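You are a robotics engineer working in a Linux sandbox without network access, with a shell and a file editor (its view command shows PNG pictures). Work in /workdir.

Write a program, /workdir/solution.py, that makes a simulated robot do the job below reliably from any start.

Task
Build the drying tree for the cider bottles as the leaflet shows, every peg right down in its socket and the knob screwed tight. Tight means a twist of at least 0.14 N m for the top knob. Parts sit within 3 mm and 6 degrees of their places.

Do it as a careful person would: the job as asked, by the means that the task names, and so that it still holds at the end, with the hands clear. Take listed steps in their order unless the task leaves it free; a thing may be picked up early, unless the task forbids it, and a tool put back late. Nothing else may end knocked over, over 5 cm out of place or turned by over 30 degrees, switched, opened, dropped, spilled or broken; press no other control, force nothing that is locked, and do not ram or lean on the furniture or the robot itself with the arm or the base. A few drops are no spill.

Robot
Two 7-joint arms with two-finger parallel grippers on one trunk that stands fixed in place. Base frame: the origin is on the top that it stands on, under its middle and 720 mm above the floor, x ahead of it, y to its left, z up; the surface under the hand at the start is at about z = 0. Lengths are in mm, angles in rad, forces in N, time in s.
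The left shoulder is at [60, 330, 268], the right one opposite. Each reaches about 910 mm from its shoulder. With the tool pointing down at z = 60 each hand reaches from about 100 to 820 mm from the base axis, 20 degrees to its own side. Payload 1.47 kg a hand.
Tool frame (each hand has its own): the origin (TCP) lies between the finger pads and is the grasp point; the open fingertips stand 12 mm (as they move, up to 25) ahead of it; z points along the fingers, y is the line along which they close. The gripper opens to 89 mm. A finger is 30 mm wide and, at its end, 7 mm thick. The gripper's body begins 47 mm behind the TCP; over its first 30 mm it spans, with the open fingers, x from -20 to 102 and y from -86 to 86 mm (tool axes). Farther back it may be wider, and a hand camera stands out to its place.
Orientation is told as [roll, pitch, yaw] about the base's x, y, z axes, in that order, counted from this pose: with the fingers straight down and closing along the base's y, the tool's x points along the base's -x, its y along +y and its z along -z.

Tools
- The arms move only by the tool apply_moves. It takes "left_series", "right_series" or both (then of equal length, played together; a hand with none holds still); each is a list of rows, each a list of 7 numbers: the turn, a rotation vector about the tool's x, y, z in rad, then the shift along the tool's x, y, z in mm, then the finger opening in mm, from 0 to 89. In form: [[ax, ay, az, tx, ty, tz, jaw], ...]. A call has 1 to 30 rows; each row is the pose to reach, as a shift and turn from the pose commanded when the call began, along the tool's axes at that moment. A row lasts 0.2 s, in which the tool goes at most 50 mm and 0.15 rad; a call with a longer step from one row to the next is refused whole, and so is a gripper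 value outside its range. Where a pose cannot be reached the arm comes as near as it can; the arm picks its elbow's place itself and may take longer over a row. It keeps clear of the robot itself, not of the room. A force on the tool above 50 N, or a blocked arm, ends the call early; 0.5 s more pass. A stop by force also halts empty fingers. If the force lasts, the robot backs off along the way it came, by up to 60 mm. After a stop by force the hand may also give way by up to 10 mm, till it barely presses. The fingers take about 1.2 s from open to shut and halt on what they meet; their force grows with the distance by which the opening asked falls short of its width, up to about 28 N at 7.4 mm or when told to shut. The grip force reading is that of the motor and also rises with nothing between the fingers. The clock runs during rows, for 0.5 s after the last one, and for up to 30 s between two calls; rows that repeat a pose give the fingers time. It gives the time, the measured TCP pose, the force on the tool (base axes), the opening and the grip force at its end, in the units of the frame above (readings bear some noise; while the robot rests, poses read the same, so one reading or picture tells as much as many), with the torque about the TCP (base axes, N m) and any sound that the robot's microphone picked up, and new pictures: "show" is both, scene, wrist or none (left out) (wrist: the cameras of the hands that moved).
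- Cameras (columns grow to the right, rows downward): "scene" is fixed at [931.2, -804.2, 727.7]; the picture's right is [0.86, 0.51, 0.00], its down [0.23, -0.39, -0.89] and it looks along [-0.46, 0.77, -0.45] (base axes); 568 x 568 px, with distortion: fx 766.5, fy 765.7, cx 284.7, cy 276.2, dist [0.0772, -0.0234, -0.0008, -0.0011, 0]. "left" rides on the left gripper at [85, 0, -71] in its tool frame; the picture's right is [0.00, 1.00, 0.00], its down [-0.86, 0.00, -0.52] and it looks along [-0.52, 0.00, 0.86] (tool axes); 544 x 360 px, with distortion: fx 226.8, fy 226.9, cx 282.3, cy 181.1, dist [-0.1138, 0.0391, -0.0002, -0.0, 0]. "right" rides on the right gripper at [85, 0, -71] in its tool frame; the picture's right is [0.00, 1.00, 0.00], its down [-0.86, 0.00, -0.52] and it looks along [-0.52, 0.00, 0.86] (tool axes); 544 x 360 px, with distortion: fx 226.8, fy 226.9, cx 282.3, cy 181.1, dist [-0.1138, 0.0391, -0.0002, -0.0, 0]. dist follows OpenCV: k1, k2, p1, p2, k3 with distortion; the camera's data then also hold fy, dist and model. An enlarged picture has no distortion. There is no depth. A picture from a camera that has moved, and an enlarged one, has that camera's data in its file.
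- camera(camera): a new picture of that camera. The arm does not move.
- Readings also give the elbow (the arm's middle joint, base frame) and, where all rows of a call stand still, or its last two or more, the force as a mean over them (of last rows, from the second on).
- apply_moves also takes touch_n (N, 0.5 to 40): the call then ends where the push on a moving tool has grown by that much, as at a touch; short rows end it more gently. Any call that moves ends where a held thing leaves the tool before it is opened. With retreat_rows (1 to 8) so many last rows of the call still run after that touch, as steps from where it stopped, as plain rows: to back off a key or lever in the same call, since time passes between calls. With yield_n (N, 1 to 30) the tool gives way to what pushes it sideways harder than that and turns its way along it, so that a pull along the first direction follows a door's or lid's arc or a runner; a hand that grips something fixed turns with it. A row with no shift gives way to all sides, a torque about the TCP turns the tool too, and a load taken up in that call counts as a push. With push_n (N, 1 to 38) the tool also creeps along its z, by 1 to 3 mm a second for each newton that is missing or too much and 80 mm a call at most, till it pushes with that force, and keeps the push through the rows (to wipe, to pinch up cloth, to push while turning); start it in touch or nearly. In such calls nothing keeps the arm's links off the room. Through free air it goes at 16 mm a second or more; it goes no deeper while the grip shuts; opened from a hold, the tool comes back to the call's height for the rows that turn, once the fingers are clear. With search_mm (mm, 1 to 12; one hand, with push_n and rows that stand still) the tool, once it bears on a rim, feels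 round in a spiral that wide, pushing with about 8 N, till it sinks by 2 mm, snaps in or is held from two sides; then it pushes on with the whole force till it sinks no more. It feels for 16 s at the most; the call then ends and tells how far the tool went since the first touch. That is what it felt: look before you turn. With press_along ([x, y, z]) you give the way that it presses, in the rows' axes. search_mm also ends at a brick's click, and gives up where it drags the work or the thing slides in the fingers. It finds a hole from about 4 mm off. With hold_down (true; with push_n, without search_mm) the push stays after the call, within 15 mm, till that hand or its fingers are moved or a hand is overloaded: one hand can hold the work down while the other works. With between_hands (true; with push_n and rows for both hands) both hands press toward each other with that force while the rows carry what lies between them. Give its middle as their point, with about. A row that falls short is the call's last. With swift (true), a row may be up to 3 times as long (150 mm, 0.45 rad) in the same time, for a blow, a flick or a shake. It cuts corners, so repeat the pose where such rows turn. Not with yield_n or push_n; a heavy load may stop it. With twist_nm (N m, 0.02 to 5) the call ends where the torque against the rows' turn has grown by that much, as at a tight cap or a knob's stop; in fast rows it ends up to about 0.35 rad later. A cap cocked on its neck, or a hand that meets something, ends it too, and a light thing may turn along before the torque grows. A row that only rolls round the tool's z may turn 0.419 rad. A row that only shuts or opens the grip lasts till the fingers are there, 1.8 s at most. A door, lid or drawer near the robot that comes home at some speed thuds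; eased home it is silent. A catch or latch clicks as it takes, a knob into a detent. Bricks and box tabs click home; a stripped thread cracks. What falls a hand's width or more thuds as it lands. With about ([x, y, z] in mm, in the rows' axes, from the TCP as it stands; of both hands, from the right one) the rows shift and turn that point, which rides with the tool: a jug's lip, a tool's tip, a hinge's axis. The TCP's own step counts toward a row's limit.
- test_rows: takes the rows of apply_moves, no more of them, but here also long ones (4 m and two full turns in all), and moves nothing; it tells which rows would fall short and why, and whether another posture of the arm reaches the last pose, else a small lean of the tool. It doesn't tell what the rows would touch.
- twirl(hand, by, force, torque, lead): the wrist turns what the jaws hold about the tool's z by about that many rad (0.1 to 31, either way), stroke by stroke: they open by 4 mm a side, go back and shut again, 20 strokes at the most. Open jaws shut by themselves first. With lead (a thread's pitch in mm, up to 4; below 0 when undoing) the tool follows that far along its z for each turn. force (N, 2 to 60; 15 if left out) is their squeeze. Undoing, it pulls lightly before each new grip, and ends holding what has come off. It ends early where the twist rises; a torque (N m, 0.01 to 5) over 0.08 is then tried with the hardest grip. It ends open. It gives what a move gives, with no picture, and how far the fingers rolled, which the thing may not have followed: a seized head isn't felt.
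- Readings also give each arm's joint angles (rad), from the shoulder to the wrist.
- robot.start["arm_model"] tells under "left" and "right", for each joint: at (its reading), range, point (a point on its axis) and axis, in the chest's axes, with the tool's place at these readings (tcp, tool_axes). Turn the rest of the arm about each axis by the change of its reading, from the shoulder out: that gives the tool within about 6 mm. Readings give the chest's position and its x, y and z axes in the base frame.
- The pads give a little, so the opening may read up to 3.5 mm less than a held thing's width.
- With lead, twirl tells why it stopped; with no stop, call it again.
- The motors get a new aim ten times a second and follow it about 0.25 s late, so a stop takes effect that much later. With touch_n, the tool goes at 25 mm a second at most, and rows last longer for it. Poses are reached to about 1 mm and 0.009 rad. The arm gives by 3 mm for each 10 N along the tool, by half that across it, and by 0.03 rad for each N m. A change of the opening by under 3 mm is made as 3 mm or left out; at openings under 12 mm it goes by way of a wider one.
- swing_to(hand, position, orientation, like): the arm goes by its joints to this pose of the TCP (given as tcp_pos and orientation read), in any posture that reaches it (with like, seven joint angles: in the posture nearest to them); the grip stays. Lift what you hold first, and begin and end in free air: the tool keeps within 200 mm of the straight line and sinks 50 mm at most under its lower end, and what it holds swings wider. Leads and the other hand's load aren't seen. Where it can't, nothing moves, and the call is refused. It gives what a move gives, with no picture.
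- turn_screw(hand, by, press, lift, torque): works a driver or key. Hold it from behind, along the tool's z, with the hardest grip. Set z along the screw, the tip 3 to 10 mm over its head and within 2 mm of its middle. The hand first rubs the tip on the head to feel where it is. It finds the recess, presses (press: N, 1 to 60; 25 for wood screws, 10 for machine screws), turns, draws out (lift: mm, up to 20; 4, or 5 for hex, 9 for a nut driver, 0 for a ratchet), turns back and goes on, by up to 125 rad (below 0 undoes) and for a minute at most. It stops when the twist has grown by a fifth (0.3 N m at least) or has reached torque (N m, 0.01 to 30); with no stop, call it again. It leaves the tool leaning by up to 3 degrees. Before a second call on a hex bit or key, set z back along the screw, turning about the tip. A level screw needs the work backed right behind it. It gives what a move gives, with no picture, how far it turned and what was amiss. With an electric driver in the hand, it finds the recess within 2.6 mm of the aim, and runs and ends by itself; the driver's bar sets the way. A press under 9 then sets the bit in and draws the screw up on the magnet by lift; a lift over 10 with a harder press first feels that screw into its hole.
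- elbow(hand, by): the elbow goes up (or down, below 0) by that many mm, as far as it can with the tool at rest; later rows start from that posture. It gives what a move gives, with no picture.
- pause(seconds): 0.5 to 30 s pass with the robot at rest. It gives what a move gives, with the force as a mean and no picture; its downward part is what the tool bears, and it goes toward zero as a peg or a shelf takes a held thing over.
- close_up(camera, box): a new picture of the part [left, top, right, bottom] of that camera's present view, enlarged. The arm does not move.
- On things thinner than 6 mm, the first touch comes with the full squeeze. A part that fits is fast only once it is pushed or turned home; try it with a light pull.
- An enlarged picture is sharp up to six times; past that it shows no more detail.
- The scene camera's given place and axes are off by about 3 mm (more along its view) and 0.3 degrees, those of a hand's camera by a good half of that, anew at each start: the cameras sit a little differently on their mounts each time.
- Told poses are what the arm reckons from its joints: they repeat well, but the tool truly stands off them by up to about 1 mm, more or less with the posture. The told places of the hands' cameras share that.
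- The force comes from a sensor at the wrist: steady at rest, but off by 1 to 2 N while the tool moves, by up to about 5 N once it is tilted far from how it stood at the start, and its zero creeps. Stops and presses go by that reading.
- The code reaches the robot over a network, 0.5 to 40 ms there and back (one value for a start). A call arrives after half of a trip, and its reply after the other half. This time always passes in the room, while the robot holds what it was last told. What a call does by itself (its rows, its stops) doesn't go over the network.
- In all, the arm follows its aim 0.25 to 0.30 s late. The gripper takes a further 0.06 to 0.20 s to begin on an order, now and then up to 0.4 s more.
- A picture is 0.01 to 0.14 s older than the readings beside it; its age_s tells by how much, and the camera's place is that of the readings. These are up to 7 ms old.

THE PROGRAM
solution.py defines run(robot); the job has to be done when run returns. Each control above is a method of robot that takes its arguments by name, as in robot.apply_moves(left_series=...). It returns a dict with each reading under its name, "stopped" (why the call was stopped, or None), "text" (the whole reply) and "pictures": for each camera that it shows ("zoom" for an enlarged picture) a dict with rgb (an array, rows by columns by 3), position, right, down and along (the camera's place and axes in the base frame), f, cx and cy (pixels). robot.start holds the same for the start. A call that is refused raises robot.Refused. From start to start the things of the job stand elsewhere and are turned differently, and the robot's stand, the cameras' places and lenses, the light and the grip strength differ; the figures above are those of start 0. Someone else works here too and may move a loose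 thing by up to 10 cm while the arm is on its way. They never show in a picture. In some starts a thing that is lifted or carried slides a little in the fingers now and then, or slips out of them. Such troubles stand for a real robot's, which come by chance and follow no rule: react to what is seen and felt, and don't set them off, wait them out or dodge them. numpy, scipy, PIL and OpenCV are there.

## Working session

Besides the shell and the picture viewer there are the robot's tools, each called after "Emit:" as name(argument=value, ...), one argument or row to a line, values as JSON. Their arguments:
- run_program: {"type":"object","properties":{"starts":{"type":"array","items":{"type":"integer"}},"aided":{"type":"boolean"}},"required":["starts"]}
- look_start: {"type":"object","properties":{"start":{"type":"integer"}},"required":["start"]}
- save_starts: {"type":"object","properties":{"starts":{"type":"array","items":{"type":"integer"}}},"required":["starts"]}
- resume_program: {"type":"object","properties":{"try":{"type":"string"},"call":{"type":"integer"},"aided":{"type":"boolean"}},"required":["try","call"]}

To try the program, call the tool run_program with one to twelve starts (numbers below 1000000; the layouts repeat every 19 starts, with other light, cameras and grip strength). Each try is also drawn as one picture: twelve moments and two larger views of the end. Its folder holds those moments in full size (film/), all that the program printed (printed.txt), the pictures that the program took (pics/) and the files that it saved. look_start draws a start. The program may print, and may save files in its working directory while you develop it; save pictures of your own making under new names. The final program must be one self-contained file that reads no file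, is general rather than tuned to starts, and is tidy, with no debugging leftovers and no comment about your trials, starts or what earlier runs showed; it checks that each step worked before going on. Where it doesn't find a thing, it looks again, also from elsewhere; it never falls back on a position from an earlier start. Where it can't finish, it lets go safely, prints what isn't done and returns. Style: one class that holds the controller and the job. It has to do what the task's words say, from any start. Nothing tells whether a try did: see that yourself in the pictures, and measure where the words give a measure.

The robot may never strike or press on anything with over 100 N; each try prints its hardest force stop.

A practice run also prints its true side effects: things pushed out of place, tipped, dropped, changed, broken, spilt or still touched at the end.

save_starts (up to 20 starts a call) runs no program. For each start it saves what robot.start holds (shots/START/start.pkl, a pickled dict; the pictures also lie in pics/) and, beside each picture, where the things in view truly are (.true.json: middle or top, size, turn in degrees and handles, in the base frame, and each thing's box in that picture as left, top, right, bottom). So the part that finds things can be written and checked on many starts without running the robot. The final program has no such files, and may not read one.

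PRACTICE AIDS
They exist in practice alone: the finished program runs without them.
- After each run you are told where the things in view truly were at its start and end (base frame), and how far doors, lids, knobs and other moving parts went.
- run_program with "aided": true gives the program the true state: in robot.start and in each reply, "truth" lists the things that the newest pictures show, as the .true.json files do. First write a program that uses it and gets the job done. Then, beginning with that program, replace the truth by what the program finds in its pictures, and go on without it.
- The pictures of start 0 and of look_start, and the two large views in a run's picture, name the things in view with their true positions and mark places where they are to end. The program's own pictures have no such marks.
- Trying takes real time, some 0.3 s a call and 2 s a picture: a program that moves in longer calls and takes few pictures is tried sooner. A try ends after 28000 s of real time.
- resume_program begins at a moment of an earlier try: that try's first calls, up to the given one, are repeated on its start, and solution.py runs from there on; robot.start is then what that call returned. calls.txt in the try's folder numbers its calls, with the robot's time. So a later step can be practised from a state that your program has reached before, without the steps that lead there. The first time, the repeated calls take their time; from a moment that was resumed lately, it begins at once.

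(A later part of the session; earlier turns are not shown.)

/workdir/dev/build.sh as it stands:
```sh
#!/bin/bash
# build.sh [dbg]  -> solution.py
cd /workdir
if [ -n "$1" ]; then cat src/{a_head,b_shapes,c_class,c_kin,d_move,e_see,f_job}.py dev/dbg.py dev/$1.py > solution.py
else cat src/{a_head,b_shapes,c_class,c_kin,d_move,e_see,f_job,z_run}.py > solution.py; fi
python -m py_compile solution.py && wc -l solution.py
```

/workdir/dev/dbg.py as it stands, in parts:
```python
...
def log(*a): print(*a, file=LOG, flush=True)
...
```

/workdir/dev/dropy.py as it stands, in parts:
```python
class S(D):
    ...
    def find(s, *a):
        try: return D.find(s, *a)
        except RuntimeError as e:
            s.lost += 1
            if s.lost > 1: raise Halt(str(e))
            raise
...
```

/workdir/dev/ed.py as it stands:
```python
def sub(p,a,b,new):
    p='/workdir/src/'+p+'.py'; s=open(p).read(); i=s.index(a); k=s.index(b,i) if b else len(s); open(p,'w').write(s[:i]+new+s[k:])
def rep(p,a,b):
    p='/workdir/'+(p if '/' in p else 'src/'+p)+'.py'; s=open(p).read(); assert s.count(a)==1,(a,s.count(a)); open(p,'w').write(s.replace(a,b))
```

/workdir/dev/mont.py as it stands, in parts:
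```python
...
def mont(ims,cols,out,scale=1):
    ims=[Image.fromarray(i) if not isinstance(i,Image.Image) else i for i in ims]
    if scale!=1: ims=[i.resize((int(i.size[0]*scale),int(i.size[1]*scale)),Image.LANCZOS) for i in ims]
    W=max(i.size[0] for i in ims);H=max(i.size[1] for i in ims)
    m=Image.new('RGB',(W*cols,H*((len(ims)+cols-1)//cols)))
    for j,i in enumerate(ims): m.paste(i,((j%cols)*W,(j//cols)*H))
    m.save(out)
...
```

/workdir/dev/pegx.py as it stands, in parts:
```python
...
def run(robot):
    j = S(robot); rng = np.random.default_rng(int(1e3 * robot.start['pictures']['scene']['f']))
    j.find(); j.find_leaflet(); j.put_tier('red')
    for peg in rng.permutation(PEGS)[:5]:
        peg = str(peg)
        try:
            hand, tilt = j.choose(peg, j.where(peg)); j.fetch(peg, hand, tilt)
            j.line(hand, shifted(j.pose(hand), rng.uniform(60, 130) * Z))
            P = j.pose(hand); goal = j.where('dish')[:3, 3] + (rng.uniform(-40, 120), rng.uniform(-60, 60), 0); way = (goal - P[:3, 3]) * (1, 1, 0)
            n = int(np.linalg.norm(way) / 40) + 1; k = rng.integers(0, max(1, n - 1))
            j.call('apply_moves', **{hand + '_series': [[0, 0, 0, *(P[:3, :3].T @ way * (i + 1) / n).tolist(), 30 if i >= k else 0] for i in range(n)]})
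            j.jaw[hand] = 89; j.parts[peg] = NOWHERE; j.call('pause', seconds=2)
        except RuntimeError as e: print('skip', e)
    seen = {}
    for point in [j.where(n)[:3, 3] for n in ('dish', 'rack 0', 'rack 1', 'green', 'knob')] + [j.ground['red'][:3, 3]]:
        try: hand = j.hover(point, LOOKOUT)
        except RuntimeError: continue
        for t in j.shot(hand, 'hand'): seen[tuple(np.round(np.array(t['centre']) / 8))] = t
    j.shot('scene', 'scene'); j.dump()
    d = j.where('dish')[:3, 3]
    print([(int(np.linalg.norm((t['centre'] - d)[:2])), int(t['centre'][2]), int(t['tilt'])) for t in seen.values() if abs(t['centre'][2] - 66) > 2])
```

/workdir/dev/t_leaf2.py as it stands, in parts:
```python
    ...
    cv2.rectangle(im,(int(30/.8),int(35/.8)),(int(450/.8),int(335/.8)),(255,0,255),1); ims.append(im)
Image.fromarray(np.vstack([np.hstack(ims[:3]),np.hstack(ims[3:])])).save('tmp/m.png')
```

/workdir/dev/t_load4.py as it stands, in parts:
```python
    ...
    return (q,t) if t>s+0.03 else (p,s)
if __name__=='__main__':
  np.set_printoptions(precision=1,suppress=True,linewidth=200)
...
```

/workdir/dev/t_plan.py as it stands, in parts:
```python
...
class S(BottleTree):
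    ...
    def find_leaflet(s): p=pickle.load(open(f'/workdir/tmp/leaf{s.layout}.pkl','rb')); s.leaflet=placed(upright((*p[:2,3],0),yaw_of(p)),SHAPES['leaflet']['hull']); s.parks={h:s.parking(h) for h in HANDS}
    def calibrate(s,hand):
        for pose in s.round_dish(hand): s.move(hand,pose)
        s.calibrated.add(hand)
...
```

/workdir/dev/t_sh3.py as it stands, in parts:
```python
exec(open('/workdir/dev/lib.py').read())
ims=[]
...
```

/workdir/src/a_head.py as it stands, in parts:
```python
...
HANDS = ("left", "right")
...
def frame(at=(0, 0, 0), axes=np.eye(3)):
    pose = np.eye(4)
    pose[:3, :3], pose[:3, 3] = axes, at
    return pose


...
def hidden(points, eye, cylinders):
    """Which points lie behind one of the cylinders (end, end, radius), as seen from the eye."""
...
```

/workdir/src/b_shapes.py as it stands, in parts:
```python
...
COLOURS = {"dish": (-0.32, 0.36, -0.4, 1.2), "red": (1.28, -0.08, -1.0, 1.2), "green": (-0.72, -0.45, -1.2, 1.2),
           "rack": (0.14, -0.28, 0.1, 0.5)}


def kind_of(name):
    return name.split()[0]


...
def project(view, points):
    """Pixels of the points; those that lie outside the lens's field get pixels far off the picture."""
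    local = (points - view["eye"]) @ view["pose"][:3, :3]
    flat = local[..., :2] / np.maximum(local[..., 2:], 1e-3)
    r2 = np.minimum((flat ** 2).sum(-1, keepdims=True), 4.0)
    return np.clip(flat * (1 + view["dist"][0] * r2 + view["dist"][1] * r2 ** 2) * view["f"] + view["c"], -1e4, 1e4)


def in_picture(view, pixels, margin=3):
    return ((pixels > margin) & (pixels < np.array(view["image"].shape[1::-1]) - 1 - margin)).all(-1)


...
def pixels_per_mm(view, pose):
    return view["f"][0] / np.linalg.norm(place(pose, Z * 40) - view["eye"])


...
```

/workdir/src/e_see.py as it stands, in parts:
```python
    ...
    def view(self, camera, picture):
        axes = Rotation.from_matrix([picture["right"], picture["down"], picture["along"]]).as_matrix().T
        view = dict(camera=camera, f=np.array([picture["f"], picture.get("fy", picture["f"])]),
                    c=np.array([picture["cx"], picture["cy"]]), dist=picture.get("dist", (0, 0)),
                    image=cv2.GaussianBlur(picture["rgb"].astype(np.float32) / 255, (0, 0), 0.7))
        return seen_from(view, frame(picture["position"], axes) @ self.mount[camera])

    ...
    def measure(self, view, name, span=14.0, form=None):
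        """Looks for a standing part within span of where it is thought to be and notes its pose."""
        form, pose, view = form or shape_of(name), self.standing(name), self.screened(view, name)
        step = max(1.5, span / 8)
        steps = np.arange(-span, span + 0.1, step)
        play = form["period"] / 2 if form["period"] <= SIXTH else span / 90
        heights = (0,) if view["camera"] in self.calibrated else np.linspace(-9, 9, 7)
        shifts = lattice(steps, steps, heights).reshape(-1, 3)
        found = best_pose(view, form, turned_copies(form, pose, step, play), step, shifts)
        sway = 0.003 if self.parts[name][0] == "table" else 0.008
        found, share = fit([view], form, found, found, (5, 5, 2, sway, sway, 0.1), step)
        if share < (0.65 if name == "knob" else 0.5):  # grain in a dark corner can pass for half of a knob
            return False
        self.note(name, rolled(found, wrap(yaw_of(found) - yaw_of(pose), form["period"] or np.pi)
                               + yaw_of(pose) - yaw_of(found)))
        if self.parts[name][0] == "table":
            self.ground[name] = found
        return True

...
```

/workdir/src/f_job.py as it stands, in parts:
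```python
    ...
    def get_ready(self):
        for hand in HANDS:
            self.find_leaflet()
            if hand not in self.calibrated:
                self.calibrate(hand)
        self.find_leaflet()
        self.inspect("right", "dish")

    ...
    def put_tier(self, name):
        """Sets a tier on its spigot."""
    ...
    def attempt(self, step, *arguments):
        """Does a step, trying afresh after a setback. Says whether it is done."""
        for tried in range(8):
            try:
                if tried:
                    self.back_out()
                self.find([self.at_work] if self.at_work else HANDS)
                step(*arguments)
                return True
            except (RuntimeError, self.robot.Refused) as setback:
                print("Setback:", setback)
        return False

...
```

Emit:
run_program(
  starts=[5,11,3,17],
  aided=true,
)

```text
start 5: the program crashed; ended at 17 s after 17 calls; force stops 0; side effects: none; picture: runs/044_start5/film.png
truly, at the start (base frame, mm): drip dish middle [416.0, 66.0, 35.0], turned -126.0 degrees; red tier middle [329.0, -200.0, 68.0], turned 38.0 degrees; green tier middle [639.0, 185.0, 63.0], turned 175.0 degrees; bottle peg middle [158.0, -134.0, 66.0], turned 57.0 degrees; bottle peg middle [186.0, -90.0, 66.0], turned 57.0 degrees; bottle peg middle [215.0, -47.0, 66.0], turned 57.0 degrees; bottle peg middle [114.0, -105.0, 66.0], turned 57.0 degrees; bottle peg middle [143.0, -62.0, 66.0], turned 57.0 degrees; bottle peg middle [171.0, -18.0, 66.0], turned 57.0 degrees; bottle peg middle [520.0, 319.0, 66.0], turned 26.0 degrees; bottle peg middle [567.0, 341.0, 66.0], turned 26.0 degrees; bottle peg middle [614.0, 364.0, 66.0], turned 26.0 degrees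; bottle peg middle [497.0, 365.0, 66.0], turned 26.0 degrees; bottle peg middle [544.0, 388.0, 66.0], turned 26.0 degrees; bottle peg middle [591.0, 411.0, 66.0], turned 26.0 degrees; top knob middle [767.0, 287.0, 18.0], turned -37.0 degrees
truly, at the end (base frame, mm): drip dish middle [416.0, 66.0, 35.0], turned -126.0 degrees; red tier middle [375.0, -172.0, 68.0], turned 40.0 degrees; green tier middle [639.0, 185.0, 63.0], turned 175.0 degrees; bottle peg middle [158.0, -134.0, 66.0], turned 57.0 degrees; bottle peg middle [186.0, -90.0, 66.0], turned 57.0 degrees; bottle peg middle [215.0, -47.0, 66.0], turned 57.0 degrees; bottle peg middle [114.0, -105.0, 66.0], turned 57.0 degrees; bottle peg middle [143.0, -62.0, 66.0], turned 57.0 degrees; bottle peg middle [171.0, -18.0, 66.0], turned 57.0 degrees; bottle peg middle [520.0, 319.0, 66.0], turned 26.0 degrees; bottle peg middle [567.0, 341.0, 66.0], turned 26.0 degrees; bottle peg middle [614.0, 364.0, 66.0], turned 26.0 degrees; bottle peg middle [497.0, 365.0, 66.0], turned 26.0 degrees; bottle peg middle [544.0, 388.0, 66.0], turned 26.0 degrees; bottle peg middle [591.0, 411.0, 66.0], turned 26.0 degrees; top knob middle [767.0, 287.0, 18.0], turned -37.0 degrees
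Traceback (most recent call last):
  File "solution.py", line 1783, in run
    j.find(); j.find_leaflet(); j.put_tier('red')
                                ~~~~~~~~~~^^^^^^^
  File "solution.py", line 1766, in g
    try: r = f(s, *a, **k)
             ~^^^^^^^^^^^^
  File "solution.py", line 1488, in put_tier
    hand = self.take(name, self.where(base) @ seat)
  File "solution.py", line 1766, in g
    try: r = f(s, *a, **k)
             ~^^^^^^^^^^^^
  File "solution.py", line 1352, in take
    self.fetch(name, *self.choose(name, seat, HANDS, most_tilt))
    ~~~~~~~~~~^^^^^^^^^^^^^^^^^^^^^^^^^^^^^^^^^^^^^^^^^^^^^^^^^^
  File "solution.py", line 1766, in g
    try: r = f(s, *a, **k)
             ~^^^^^^^^^^^^
  File "solution.py", line 1307, in fetch
    self.reach_for(hand, name, self.pick_courses(name, self.where(name), tilt))
    ~~~~~~~~~~~~~~^^^^^^^^^^^^^^^^^^^^^^^^^^^^^^^^^^^^^^^^^^^^^^^^^^^^^^^^^^^^^
  File "solution.py", line 1294, in reach_for
    self.lose(name)
    ~~~~~~~~~^^^^^^
  File "solution.py", line 1218, in lose
    raise RuntimeError(f"the {name} {why}")
RuntimeError: the red is not where it was

start 11: the program crashed; ended at 56 s after 31 calls; force stops 0; side effects: tree lower is still touched; picture: runs/044_start11/film.png
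truly, at the start (base frame, mm): drip dish middle [394.0, 135.0, 35.0], turned 39.0 degrees; red tier middle [297.0, -168.0, 68.0], turned 93.0 degrees; green tier middle [637.0, 200.0, 63.0], turned -145.0 degrees; bottle peg middle [177.0, -120.0, 66.0], turned 57.0 degrees; bottle peg middle [205.0, -76.0, 66.0], turned 57.0 degrees; bottle peg middle [233.0, -32.0, 66.0], turned 57.0 degrees; bottle peg middle [133.0, -92.0, 66.0], turned 57.0 degrees; bottle peg middle [162.0, -48.0, 66.0], turned 57.0 degrees; bottle peg middle [190.0, -4.0, 66.0], turned 57.0 degrees; bottle peg middle [491.0, 359.0, 66.0], turned 25.0 degrees; bottle peg middle [538.0, 381.0, 66.0], turned 25.0 degrees; bottle peg middle [585.0, 403.0, 66.0], turned 25.0 degrees; bottle peg middle [469.0, 406.0, 66.0], turned 25.0 degrees; bottle peg middle [516.0, 428.0, 66.0], turned 25.0 degrees; bottle peg middle [563.0, 450.0, 66.0], turned 25.0 degrees; top knob middle [715.0, 343.0, 18.0], turned 41.0 degrees
truly, at the end (base frame, mm): drip dish middle [394.0, 135.0, 35.0], turned 39.0 degrees; red tier middle [395.0, 134.0, 133.0], turned 91.0 degrees; green tier middle [637.0, 200.0, 63.0], turned -145.0 degrees; bottle peg middle [177.0, -120.0, 66.0], turned 57.0 degrees; bottle peg middle [205.0, -76.0, 66.0], turned 57.0 degrees; bottle peg middle [233.0, -32.0, 66.0], turned 57.0 degrees; bottle peg middle [133.0, -92.0, 66.0], turned 57.0 degrees; bottle peg middle [162.0, -48.0, 66.0], turned 57.0 degrees; bottle peg middle [190.0, -4.0, 66.0], turned 57.0 degrees; bottle peg middle [491.0, 359.0, 66.0], turned 25.0 degrees; bottle peg middle [538.0, 381.0, 66.0], turned 25.0 degrees; bottle peg middle [585.0, 403.0, 66.0], turned 25.0 degrees; bottle peg middle [469.0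, 406.0, 66.0], turned 25.0 degrees; bottle peg middle [516.0, 428.0, 66.0], turned 25.0 degrees; bottle peg middle [563.0, 450.0, 66.0], turned 25.0 degrees; top knob middle [715.0, 343.0, 18.0], turned 41.0 degrees
Traceback (most recent call last):
  File "solution.py", line 1783, in run
    j.find(); j.find_leaflet(); j.put_tier('red')
                                ~~~~~~~~~~^^^^^^^
  File "solution.py", line 1766, in g
    try: r = f(s, *a, **k)
             ~^^^^^^^^^^^^
  File "solution.py", line 1491, in put_tier
    self.distrust(name, "does not go on its spigot")
    ~~~~~~~~~~~~~^^^^^^^^^^^^^^^^^^^^^^^^^^^^^^^^^^^
  File "solution.py", line 1225, in distrust
    raise RuntimeError(f"the {name} {why}")
RuntimeError: the red does not go on its spigot

start 3: the program crashed; ended at 60 s after 34 calls; force stops 0; side effects: tree lower is still touched; picture: runs/044_start3/film.png
truly, at the start (base frame, mm): drip dish middle [428.0, 40.0, 35.0], turned 134.0 degrees; red tier middle [188.0, -134.0, 68.0], turned 1.0 degrees; green tier middle [638.0, 126.0, 63.0], turned -71.0 degrees; bottle peg middle [127.0, 4.0, 66.0], turned 43.0 degrees; bottle peg middle [166.0, 40.0, 66.0], turned 43.0 degrees; bottle peg middle [204.0, 75.0, 66.0], turned 43.0 degrees; bottle peg middle [92.0, 43.0, 66.0], turned 43.0 degrees; bottle peg middle [130.0, 78.0, 66.0], turned 43.0 degrees; bottle peg middle [169.0, 113.0, 66.0], turned 43.0 degrees; bottle peg middle [552.0, 291.0, 66.0], turned 12.0 degrees; bottle peg middle [603.0, 302.0, 66.0], turned 12.0 degrees; bottle peg middle [654.0, 313.0, 66.0], turned 12.0 degrees; bottle peg middle [541.0, 342.0, 66.0], turned 12.0 degrees; bottle peg middle [592.0, 353.0, 66.0], turned 12.0 degrees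; bottle peg middle [643.0, 364.0, 66.0], turned 12.0 degrees; top knob middle [760.0, 229.0, 18.0], turned 32.0 degrees
truly, at the end (base frame, mm): drip dish middle [428.0, 40.0, 35.0], turned 134.0 degrees; red tier middle [429.0, 39.0, 134.0], turned 30.0 degrees; green tier middle [638.0, 126.0, 63.0], turned -71.0 degrees; bottle peg middle [127.0, 4.0, 66.0], turned 43.0 degrees; bottle peg middle [166.0, 40.0, 66.0], turned 43.0 degrees; bottle peg middle [204.0, 75.0, 66.0], turned 43.0 degrees; bottle peg middle [92.0, 43.0, 66.0], turned 43.0 degrees; bottle peg middle [130.0, 78.0, 66.0], turned 43.0 degrees; bottle peg middle [169.0, 113.0, 66.0], turned 43.0 degrees; bottle peg middle [552.0, 291.0, 66.0], turned 12.0 degrees; bottle peg middle [603.0, 302.0, 66.0], turned 12.0 degrees; bottle peg middle [654.0, 313.0, 66.0], turned 12.0 degrees; bottle peg middle [541.0, 342.0, 66.0], turned 12.0 degrees; bottle peg middle [592.0, 353.0, 66.0], turned 12.0 degrees; bottle peg middle [643.0, 364.0, 66.0], turned 12.0 degrees; top knob middle [760.0, 229.0, 18.0], turned 32.0 degrees
Traceback (most recent call last):
  File "solution.py", line 1783, in run
    j.find(); j.find_leaflet(); j.put_tier('red')
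                                ~~~~~~~~~~^^^^^^^
  File "solution.py", line 1766, in g
    try: r = f(s, *a, **k)
             ~^^^^^^^^^^^^
  File "solution.py", line 1491, in put_tier
    self.distrust(name, "does not go on its spigot")
    ~~~~~~~~~~~~~^^^^^^^^^^^^^^^^^^^^^^^^^^^^^^^^^^^
  File "solution.py", line 1225, in distrust
    raise RuntimeError(f"the {name} {why}")
RuntimeError: the red does not go on its spigot

start 17: the program crashed; ended at 55 s after 29 calls; force stops 0; side effects: tree lower is still touched; picture: runs/044_start17/film.png
truly, at the start (base frame, mm): drip dish middle [376.0, 44.0, 35.0], turned 124.0 degrees; red tier middle [277.0, -251.0, 68.0], turned -43.0 degrees; green tier middle [684.0, 135.0, 63.0], turned -117.0 degrees; bottle peg middle [141.0, -193.0, 66.0], turned 30.0 degrees; bottle peg middle [186.0, -166.0, 66.0], turned 30.0 degrees; bottle peg middle [231.0, -140.0, 66.0], turned 30.0 degrees; bottle peg middle [115.0, -148.0, 66.0], turned 30.0 degrees; bottle peg middle [160.0, -121.0, 66.0], turned 30.0 degrees; bottle peg middle [205.0, -95.0, 66.0], turned 30.0 degrees; bottle peg middle [548.0, 240.0, 66.0], turned 58.0 degrees; bottle peg middle [575.0, 284.0, 66.0], turned 58.0 degrees; bottle peg middle [602.0, 328.0, 66.0], turned 58.0 degrees; bottle peg middle [503.0, 267.0, 66.0], turned 58.0 degrees; bottle peg middle [531.0, 311.0, 66.0], turned 58.0 degrees; bottle peg middle [558.0, 355.0, 66.0], turned 58.0 degrees; top knob middle [718.0, 266.0, 18.0], turned 53.0 degrees
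truly, at the end (base frame, mm): drip dish middle [376.0, 44.0, 35.0], turned 124.0 degrees; red tier middle [378.0, 44.0, 135.0], turned 32.0 degrees; green tier middle [684.0, 135.0, 63.0], turned -117.0 degrees; bottle peg middle [141.0, -193.0, 66.0], turned 30.0 degrees; bottle peg middle [186.0, -166.0, 66.0], turned 30.0 degrees; bottle peg middle [231.0, -140.0, 66.0], turned 30.0 degrees; bottle peg middle [115.0, -148.0, 66.0], turned 30.0 degrees; bottle peg middle [160.0, -121.0, 66.0], turned 30.0 degrees; bottle peg middle [205.0, -95.0, 66.0], turned 30.0 degrees; bottle peg middle [548.0, 240.0, 66.0], turned 58.0 degrees; bottle peg middle [575.0, 284.0, 66.0], turned 58.0 degrees; bottle peg middle [602.0, 328.0, 66.0], turned 58.0 degrees; bottle peg middle [503.0, 267.0, 66.0], turned 58.0 degrees; bottle peg middle [531.0, 311.0, 66.0], turned 58.0 degrees; bottle peg middle [558.0, 355.0, 66.0], turned 58.0 degrees; top knob middle [718.0, 266.0, 18.0], turned 53.0 degrees
Traceback (most recent call last):
  File "solution.py", line 1783, in run
    j.find(); j.find_leaflet(); j.put_tier('red')
                                ~~~~~~~~~~^^^^^^^
  File "solution.py", line 1766, in g
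    try: r = f(s, *a, **k)
             ~^^^^^^^^^^^^
  File "solution.py", line 1491, in put_tier
    self.distrust(name, "does not go on its spigot")
    ~~~~~~~~~~~~~^^^^^^^^^^^^^^^^^^^^^^^^^^^^^^^^^^^
  File "solution.py", line 1225, in distrust
    raise RuntimeError(f"the {name} {why}")
RuntimeError: the red does not go on its spigot
```

```bash
cd /workdir && python - <<'EOF'
exec(open('dev/ed.py').read())
rep('dev/pegx',"j.find(); j.find_leaflet(); j.put_tier('red')","j.attempt(j.get_ready); j.attempt(j.put_tier, 'red')")
rep('dev/pegx',"""        except RuntimeError as e: print('skip', e)""","""        except (RuntimeError, robot.Refused) as e: print('skip', e); j.missing = []""")
EOF
dev/build.sh pegx
```

```text
1801 solution.py
```

Emit:
run_program(
  starts=[5,11,3,17],
  aided=true,
)

```text
start 5: the program ran to its end; ended at 217 s after 146 calls; force stops 0; side effects: none; picture: runs/045_start5/film.png
truly, at the start (base frame, mm): drip dish middle [416.0, 66.0, 35.0], turned -126.0 degrees; red tier middle [329.0, -200.0, 68.0], turned 38.0 degrees; green tier middle [639.0, 185.0, 63.0], turned 175.0 degrees; bottle peg middle [158.0, -134.0, 66.0], turned 57.0 degrees; bottle peg middle [186.0, -90.0, 66.0], turned 57.0 degrees; bottle peg middle [215.0, -47.0, 66.0], turned 57.0 degrees; bottle peg middle [114.0, -105.0, 66.0], turned 57.0 degrees; bottle peg middle [143.0, -62.0, 66.0], turned 57.0 degrees; bottle peg middle [171.0, -18.0, 66.0], turned 57.0 degrees; bottle peg middle [520.0, 319.0, 66.0], turned 26.0 degrees; bottle peg middle [567.0, 341.0, 66.0], turned 26.0 degrees; bottle peg middle [614.0, 364.0, 66.0], turned 26.0 degrees; bottle peg middle [497.0, 365.0, 66.0], turned 26.0 degrees; bottle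 peg middle [544.0, 388.0, 66.0], turned 26.0 degrees; bottle peg middle [591.0, 411.0, 66.0], turned 26.0 degrees; top knob middle [767.0, 287.0, 18.0], turned -37.0 degrees
truly, at the end (base frame, mm): drip dish middle [416.0, 66.0, 35.0], turned -126.0 degrees; red tier middle [416.0, 66.0, 118.0], turned 54.0 degrees; green tier middle [639.0, 185.0, 63.0], turned 175.0 degrees; bottle peg middle [158.0, -134.0, 66.0], turned 57.0 degrees; bottle peg middle [457.0, 17.0, 14.0], turned 110.0 degrees; bottle peg middle [215.0, -47.0, 66.0], turned 56.0 degrees; bottle peg middle [114.0, -105.0, 66.0], turned 57.0 degrees; bottle peg middle [223.0, 393.0, 6.0], turned 88.0 degrees; bottle peg middle [342.0, -1.0, 68.0], turned 57.0 degrees; bottle peg middle [520.0, 319.0, 66.0], turned 26.0 degrees; bottle peg middle [567.0, 342.0, 66.0], turned 26.0 degrees; bottle peg middle [614.0, 364.0, 66.0], turned 26.0 degrees; bottle peg middle [497.0, 365.0, 66.0], turned 26.0 degrees; bottle peg middle [446.0, 165.0, 28.0], turned 17.0 degrees; bottle peg middle [486.0, 110.0, 25.0], turned -41.0 degrees; top knob middle [767.0, 287.0, 18.0], turned -37.0 degrees
[(64, 14, 90), (378, 6, 90), (103, 28, 105), (83, 25, 101)]

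start 11: the program ran to its end; ended at 230 s after 150 calls; force stops 0; side effects: none; picture: runs/045_start11/film.png
truly, at the start (base frame, mm): drip dish middle [394.0, 135.0, 35.0], turned 39.0 degrees; red tier middle [297.0, -168.0, 68.0], turned 93.0 degrees; green tier middle [637.0, 200.0, 63.0], turned -145.0 degrees; bottle peg middle [177.0, -120.0, 66.0], turned 57.0 degrees; bottle peg middle [205.0, -76.0, 66.0], turned 57.0 degrees; bottle peg middle [233.0, -32.0, 66.0], turned 57.0 degrees; bottle peg middle [133.0, -92.0, 66.0], turned 57.0 degrees; bottle peg middle [162.0, -48.0, 66.0], turned 57.0 degrees; bottle peg middle [190.0, -4.0, 66.0], turned 57.0 degrees; bottle peg middle [491.0, 359.0, 66.0], turned 25.0 degrees; bottle peg middle [538.0, 381.0, 66.0], turned 25.0 degrees; bottle peg middle [585.0, 403.0, 66.0], turned 25.0 degrees; bottle peg middle [469.0, 406.0, 66.0], turned 25.0 degrees; bottle peg middle [516.0, 428.0, 66.0], turned 25.0 degrees; bottle peg middle [563.0, 450.0, 66.0], turned 25.0 degrees; top knob middle [715.0, 343.0, 18.0], turned 41.0 degrees
truly, at the end (base frame, mm): drip dish middle [394.0, 135.0, 35.0], turned 39.0 degrees; red tier middle [394.0, 135.0, 118.0], turned 98.0 degrees; green tier middle [637.0, 200.0, 63.0], turned -145.0 degrees; bottle peg middle [177.0, -120.0, 66.0], turned 57.0 degrees; bottle peg middle [205.0, -76.0, 66.0], turned 57.0 degrees; bottle peg middle [234.0, -32.0, 66.0], turned 57.0 degrees; bottle peg middle [303.0, 18.0, 24.0], turned 136.0 degrees; bottle peg middle [162.0, -48.0, 66.0], turned 57.0 degrees; bottle peg middle [190.0, -4.0, 66.0], turned 57.0 degrees; bottle peg middle [553.0, 246.0, 6.0], turned 19.0 degrees; bottle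 peg middle [538.0, 381.0, 66.0], turned 25.0 degrees; bottle peg middle [513.0, 274.0, 14.0], turned -72.0 degrees; bottle peg middle [469.0, 406.0, 66.0], turned 25.0 degrees; bottle peg middle [485.0, 376.0, 36.0], turned -171.0 degrees; bottle peg middle [583.0, 202.0, 6.0], turned 1.0 degrees; top knob middle [715.0, 343.0, 18.0], turned 41.0 degrees
[(149, 24, 72), (193, 6, 90), (182, 14, 98), (256, 36, 90), (200, 6, 90)]

start 3: the program ran to its end; ended at 246 s after 156 calls; force stops 0; side effects: none; picture: runs/045_start3/film.png
truly, at the start (base frame, mm): drip dish middle [428.0, 40.0, 35.0], turned 134.0 degrees; red tier middle [188.0, -134.0, 68.0], turned 1.0 degrees; green tier middle [638.0, 126.0, 63.0], turned -71.0 degrees; bottle peg middle [127.0, 4.0, 66.0], turned 43.0 degrees; bottle peg middle [166.0, 40.0, 66.0], turned 43.0 degrees; bottle peg middle [204.0, 75.0, 66.0], turned 43.0 degrees; bottle peg middle [92.0, 43.0, 66.0], turned 43.0 degrees; bottle peg middle [130.0, 78.0, 66.0], turned 43.0 degrees; bottle peg middle [169.0, 113.0, 66.0], turned 43.0 degrees; bottle peg middle [552.0, 291.0, 66.0], turned 12.0 degrees; bottle peg middle [603.0, 302.0, 66.0], turned 12.0 degrees; bottle peg middle [654.0, 313.0, 66.0], turned 12.0 degrees; bottle peg middle [541.0, 342.0, 66.0], turned 12.0 degrees; bottle peg middle [592.0, 353.0, 66.0], turned 12.0 degrees; bottle peg middle [643.0, 364.0, 66.0], turned 12.0 degrees; top knob middle [760.0, 229.0, 18.0], turned 32.0 degrees
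truly, at the end (base frame, mm): drip dish middle [428.0, 40.0, 35.0], turned 134.0 degrees; red tier middle [428.0, 40.0, 118.0], turned 74.0 degrees; green tier middle [638.0, 126.0, 63.0], turned -69.0 degrees; bottle peg middle [127.0, 4.0, 66.0], turned 43.0 degrees; bottle peg middle [166.0, 40.0, 66.0], turned 43.0 degrees; bottle peg middle [430.0, -6.0, 14.0], turned 57.0 degrees; bottle peg middle [92.0, 43.0, 66.0], turned 43.0 degrees; bottle peg middle [215.0, -156.0, 6.0], turned 74.0 degrees; bottle peg middle [344.0, 77.0, 26.0], turned -67.0 degrees; bottle peg middle [552.0, 291.0, 66.0], turned 12.0 degrees; bottle peg middle [603.0, 302.0, 66.0], turned 12.0 degrees; bottle peg middle [654.0, 313.0, 66.0], turned 12.0 degrees; bottle peg middle [541.0, 342.0, 66.0], turned 12.0 degrees; bottle peg middle [616.0, 63.0, 6.0], turned -170.0 degrees; bottle peg middle [516.0, 230.0, 6.0], turned 94.0 degrees; top knob middle [760.0, 229.0, 18.0], turned 32.0 degrees
[(46, 14, 90), (290, 6, 90), (91, 26, 102), (189, 6, 90), (208, 6, 90)]

start 17: the program ran to its end; ended at 219 s after 146 calls; force stops 0; side effects: none; picture: runs/045_start17/film.png
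truly, at the start (base frame, mm): drip dish middle [376.0, 44.0, 35.0], turned 124.0 degrees; red tier middle [277.0, -251.0, 68.0], turned -43.0 degrees; green tier middle [684.0, 135.0, 63.0], turned -117.0 degrees; bottle peg middle [141.0, -193.0, 66.0], turned 30.0 degrees; bottle peg middle [186.0, -166.0, 66.0], turned 30.0 degrees; bottle peg middle [231.0, -140.0, 66.0], turned 30.0 degrees; bottle peg middle [115.0, -148.0, 66.0], turned 30.0 degrees; bottle peg middle [160.0, -121.0, 66.0], turned 30.0 degrees; bottle peg middle [205.0, -95.0, 66.0], turned 30.0 degrees; bottle peg middle [548.0, 240.0, 66.0], turned 58.0 degrees; bottle peg middle [575.0, 284.0, 66.0], turned 58.0 degrees; bottle peg middle [602.0, 328.0, 66.0], turned 58.0 degrees; bottle peg middle [503.0, 267.0, 66.0], turned 58.0 degrees; bottle peg middle [531.0, 311.0, 66.0], turned 58.0 degrees; bottle peg middle [558.0, 355.0, 66.0], turned 58.0 degrees; top knob middle [718.0, 266.0, 18.0], turned 53.0 degrees
truly, at the end (base frame, mm): drip dish middle [376.0, 44.0, 35.0], turned 124.0 degrees; red tier middle [376.0, 44.0, 118.0], turned 4.0 degrees; green tier middle [684.0, 135.0, 63.0], turned -117.0 degrees; bottle peg middle [141.0, -193.0, 66.0], turned 30.0 degrees; bottle peg middle [186.0, -166.0, 66.0], turned 30.0 degrees; bottle peg middle [600.0, 51.0, 6.0], turned -35.0 degrees; bottle peg middle [115.0, -148.0, 66.0], turned 30.0 degrees; bottle peg middle [160.0, -121.0, 66.0], turned 30.0 degrees; bottle peg middle [323.0, -30.0, 26.0], turned -93.0 degrees; bottle peg middle [453.0, 48.0, 14.0], turned 176.0 degrees; bottle peg middle [349.0, 340.0, 6.0], turned -56.0 degrees; bottle peg middle [603.0, 328.0, 66.0], turned 58.0 degrees; bottle peg middle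 [430.0, 63.0, 68.0], turned 49.0 degrees; bottle peg middle [531.0, 311.0, 66.0], turned 58.0 degrees; bottle peg middle [558.0, 355.0, 66.0], turned 58.0 degrees; top knob middle [718.0, 266.0, 18.0], turned 53.0 degrees
[(224, 6, 90), (92, 26, 102), (77, 14, 90), (295, 6, 90)]
```

```bash
cd /workdir && cat > dev/t_pm.py <<'EOF'
exec(open('/workdir/dev/lib.py').read())
def load(f):
    d=pickle.load(open(f,'rb')); v=d['view']; v['image']=cv2.imdecode(v['image'],1).astype(np.float32)/255; return v,d['truth']
def pm(view):
    tone=np.log((view["image"]+0.05)/(view["table"]+0.05)); red,blue,light=tone[...,0]-tone[...,1],tone[...,2]-tone[...,1],tone.mean(2)
    k=int(24*pixels_per_mm(view,frame(view['eye']*(1,1,0) if view['camera']!='scene' else (400,100,0))))+3
    top=cv2.morphologyEx(light,cv2.MORPH_TOPHAT,cv2.getStructuringElement(cv2.MORPH_ELLIPSE,(k,k)))
    return top,light,red,blue
if __name__=='__main__':
  ims=[]
  for s in (5,11,3,17):
    F=sorted(glob.glob(f'runs/045_start{s}/shot*hand.pkl'))
    vals=[]
    for f in F:
        v,T=load(f); top,light,red,blue=pm(v)
        for t in T:
            if t['centre'][2]<40:
                p=np.array(t['centre'],float); u=project(v,p[None,None])
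                if in_picture(v,u)[0,0] and not hidden(p[None],v['eye'],v['screens'])[0]:
                    x,y=np.round(u[0,0]).astype(int); w=top[y-1:y+2,x-1:x+2]; dy,dx=np.unravel_index(w.argmax(),w.shape); y+=dy-1; x+=dx-1
                    vals.append([top[y,x],light[y,x],red[y,x],blue[y,x]])
    print(s,np.percentile(vals,(10,50,90),0).T.round(2).tolist())
    v,T=load(F[0]); top,light,red,blue=pm(v); ims+=[(v['image']*255).astype(np.uint8),np.repeat((np.clip(top/0.5,0,1)*255).astype(np.uint8)[...,None],3,2)]
  mont(ims,4,'tmp/m.png',0.8)
EOF
python dev/t_pm.py
```

```text
5 [[0.48, 0.63, 1.07], [0.36, 0.57, 0.65], [-0.1, -0.08, -0.05], [0.05, 0.07, 0.1]]
11 [[0.47, 0.67, 0.78], [0.32, 0.41, 0.65], [-0.08, -0.04, -0.03], [0.01, 0.05, 0.08]]
3 [[0.35, 0.69, 1.27], [0.4, 0.6, 0.81], [-0.06, -0.04, -0.02], [0.03, 0.05, 0.08]]
17 [[0.41, 0.71, 1.52], [0.21, 0.28, 0.64], [-0.06, -0.05, -0.05], [0.03, 0.05, 0.07]]
```

View /workdir/tmp/m.png

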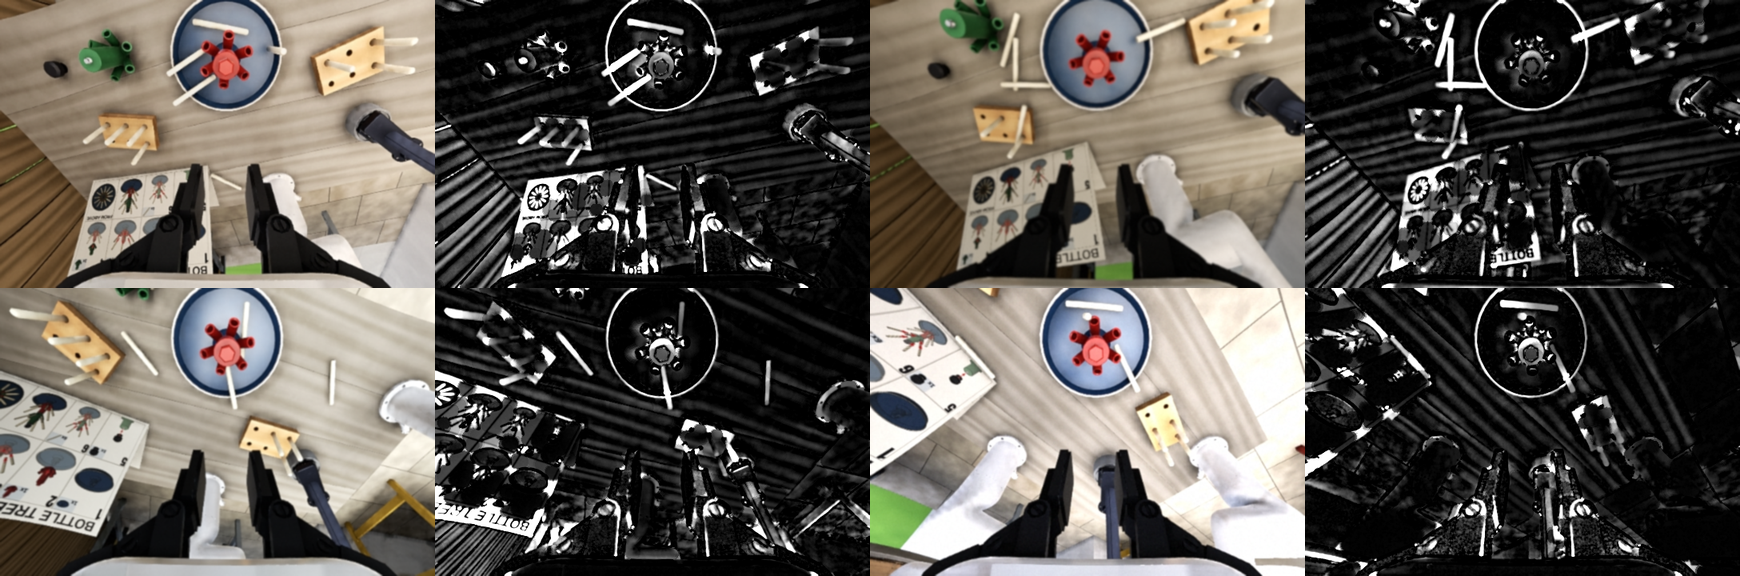

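```bash
cd /workdir && grep -n "FALLEN\|SHAPES\[name\]\|HANDLES\|SEATS\[" src/*.py | cut -c1-170; python - <<'EOF'
exec(open('dev/ed.py').read())
# leaflet / false racks
rep('e_see','''        if share < (0.65 if name == "knob" else 0.5):  # grain in a dark corner can pass for half of a knob
''','''        if share < LEAST_SHARES.get(kind_of(name), 0.5):
''')
rep('b_shapes','''           "rack": (0.14, -0.28, 0.1, 0.5)}
''','''           "rack": (0.14, -0.28, 0.1, 0.5)}
# How much of its outline a part has to show, where the grain of wood can pass for half of it.
LEAST_SHARES = {"knob": 0.65, "rack": 0.56}
''')
rep('f_job','''        for hand in HANDS:
            self.find_leaflet()
            if hand not in self.calibrated:
                self.calibrate(hand)
        self.find_leaflet()
''','''        for hand in HANDS:
            if hand not in self.calibrated:
                self.calibrate(hand)
                self.find_leaflet()
''')
rep('f_job','''                self.find([self.at_work] if self.at_work else HANDS)
''','''                self.find([self.at_work] if self.at_work else HANDS)
                self.find_leaflet()
''')
EOF
```

```text
src/c_class.py:13:FALLEN = {"red": 2.0, "green": 1.92, "knob": np.pi / 2}
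src/c_class.py:14:TIER_HANDLES = [(42, 64, [frame(Z * height) for height in (70, 85, 105)]),
src/c_class.py:16:HANDLES = {"red": TIER_HANDLES, "green": TIER_HANDLES, "knob": [(36.7, 59, [frame(Z * 21)])]}
src/c_class.py:42:    floor = max(0.0, place(pose, SHAPES[name]["body"])[:, 2].min())
src/e_see.py:120:        found = self.circle(name) if self.upset and name in FALLEN else self.measure(
src/e_see.py:128:        near, middle = self.where(name)[:3, 3], SHAPES[name]["body"].mean(0)
src/e_see.py:148:        base, seat = SEATS[name]
src/f_job.py:12:        if name in FALLEN:
src/f_job.py:19:        if name in FALLEN:
src/f_job.py:105:        own, everything = placed(pose, SHAPES[name]["hull"]), self.capsules("hull", [])
src/f_job.py:114:        for self.width, self.opening, handles in HANDLES[name]:
src/f_job.py:165:                if not self.measure_load(view, hand) and name in FALLEN:
src/f_job.py:223:                            key=lambda rest: abs(tilt_of(rest) - FALLEN[name]))
src/f_job.py:275:        base, seat = SEATS[name]
src/f_job.py:311:                self.parts.update(green=SEATS["green"], knob=SEATS["knob"])
src/f_job.py:360:        seat = SEATS["knob"][1]
```

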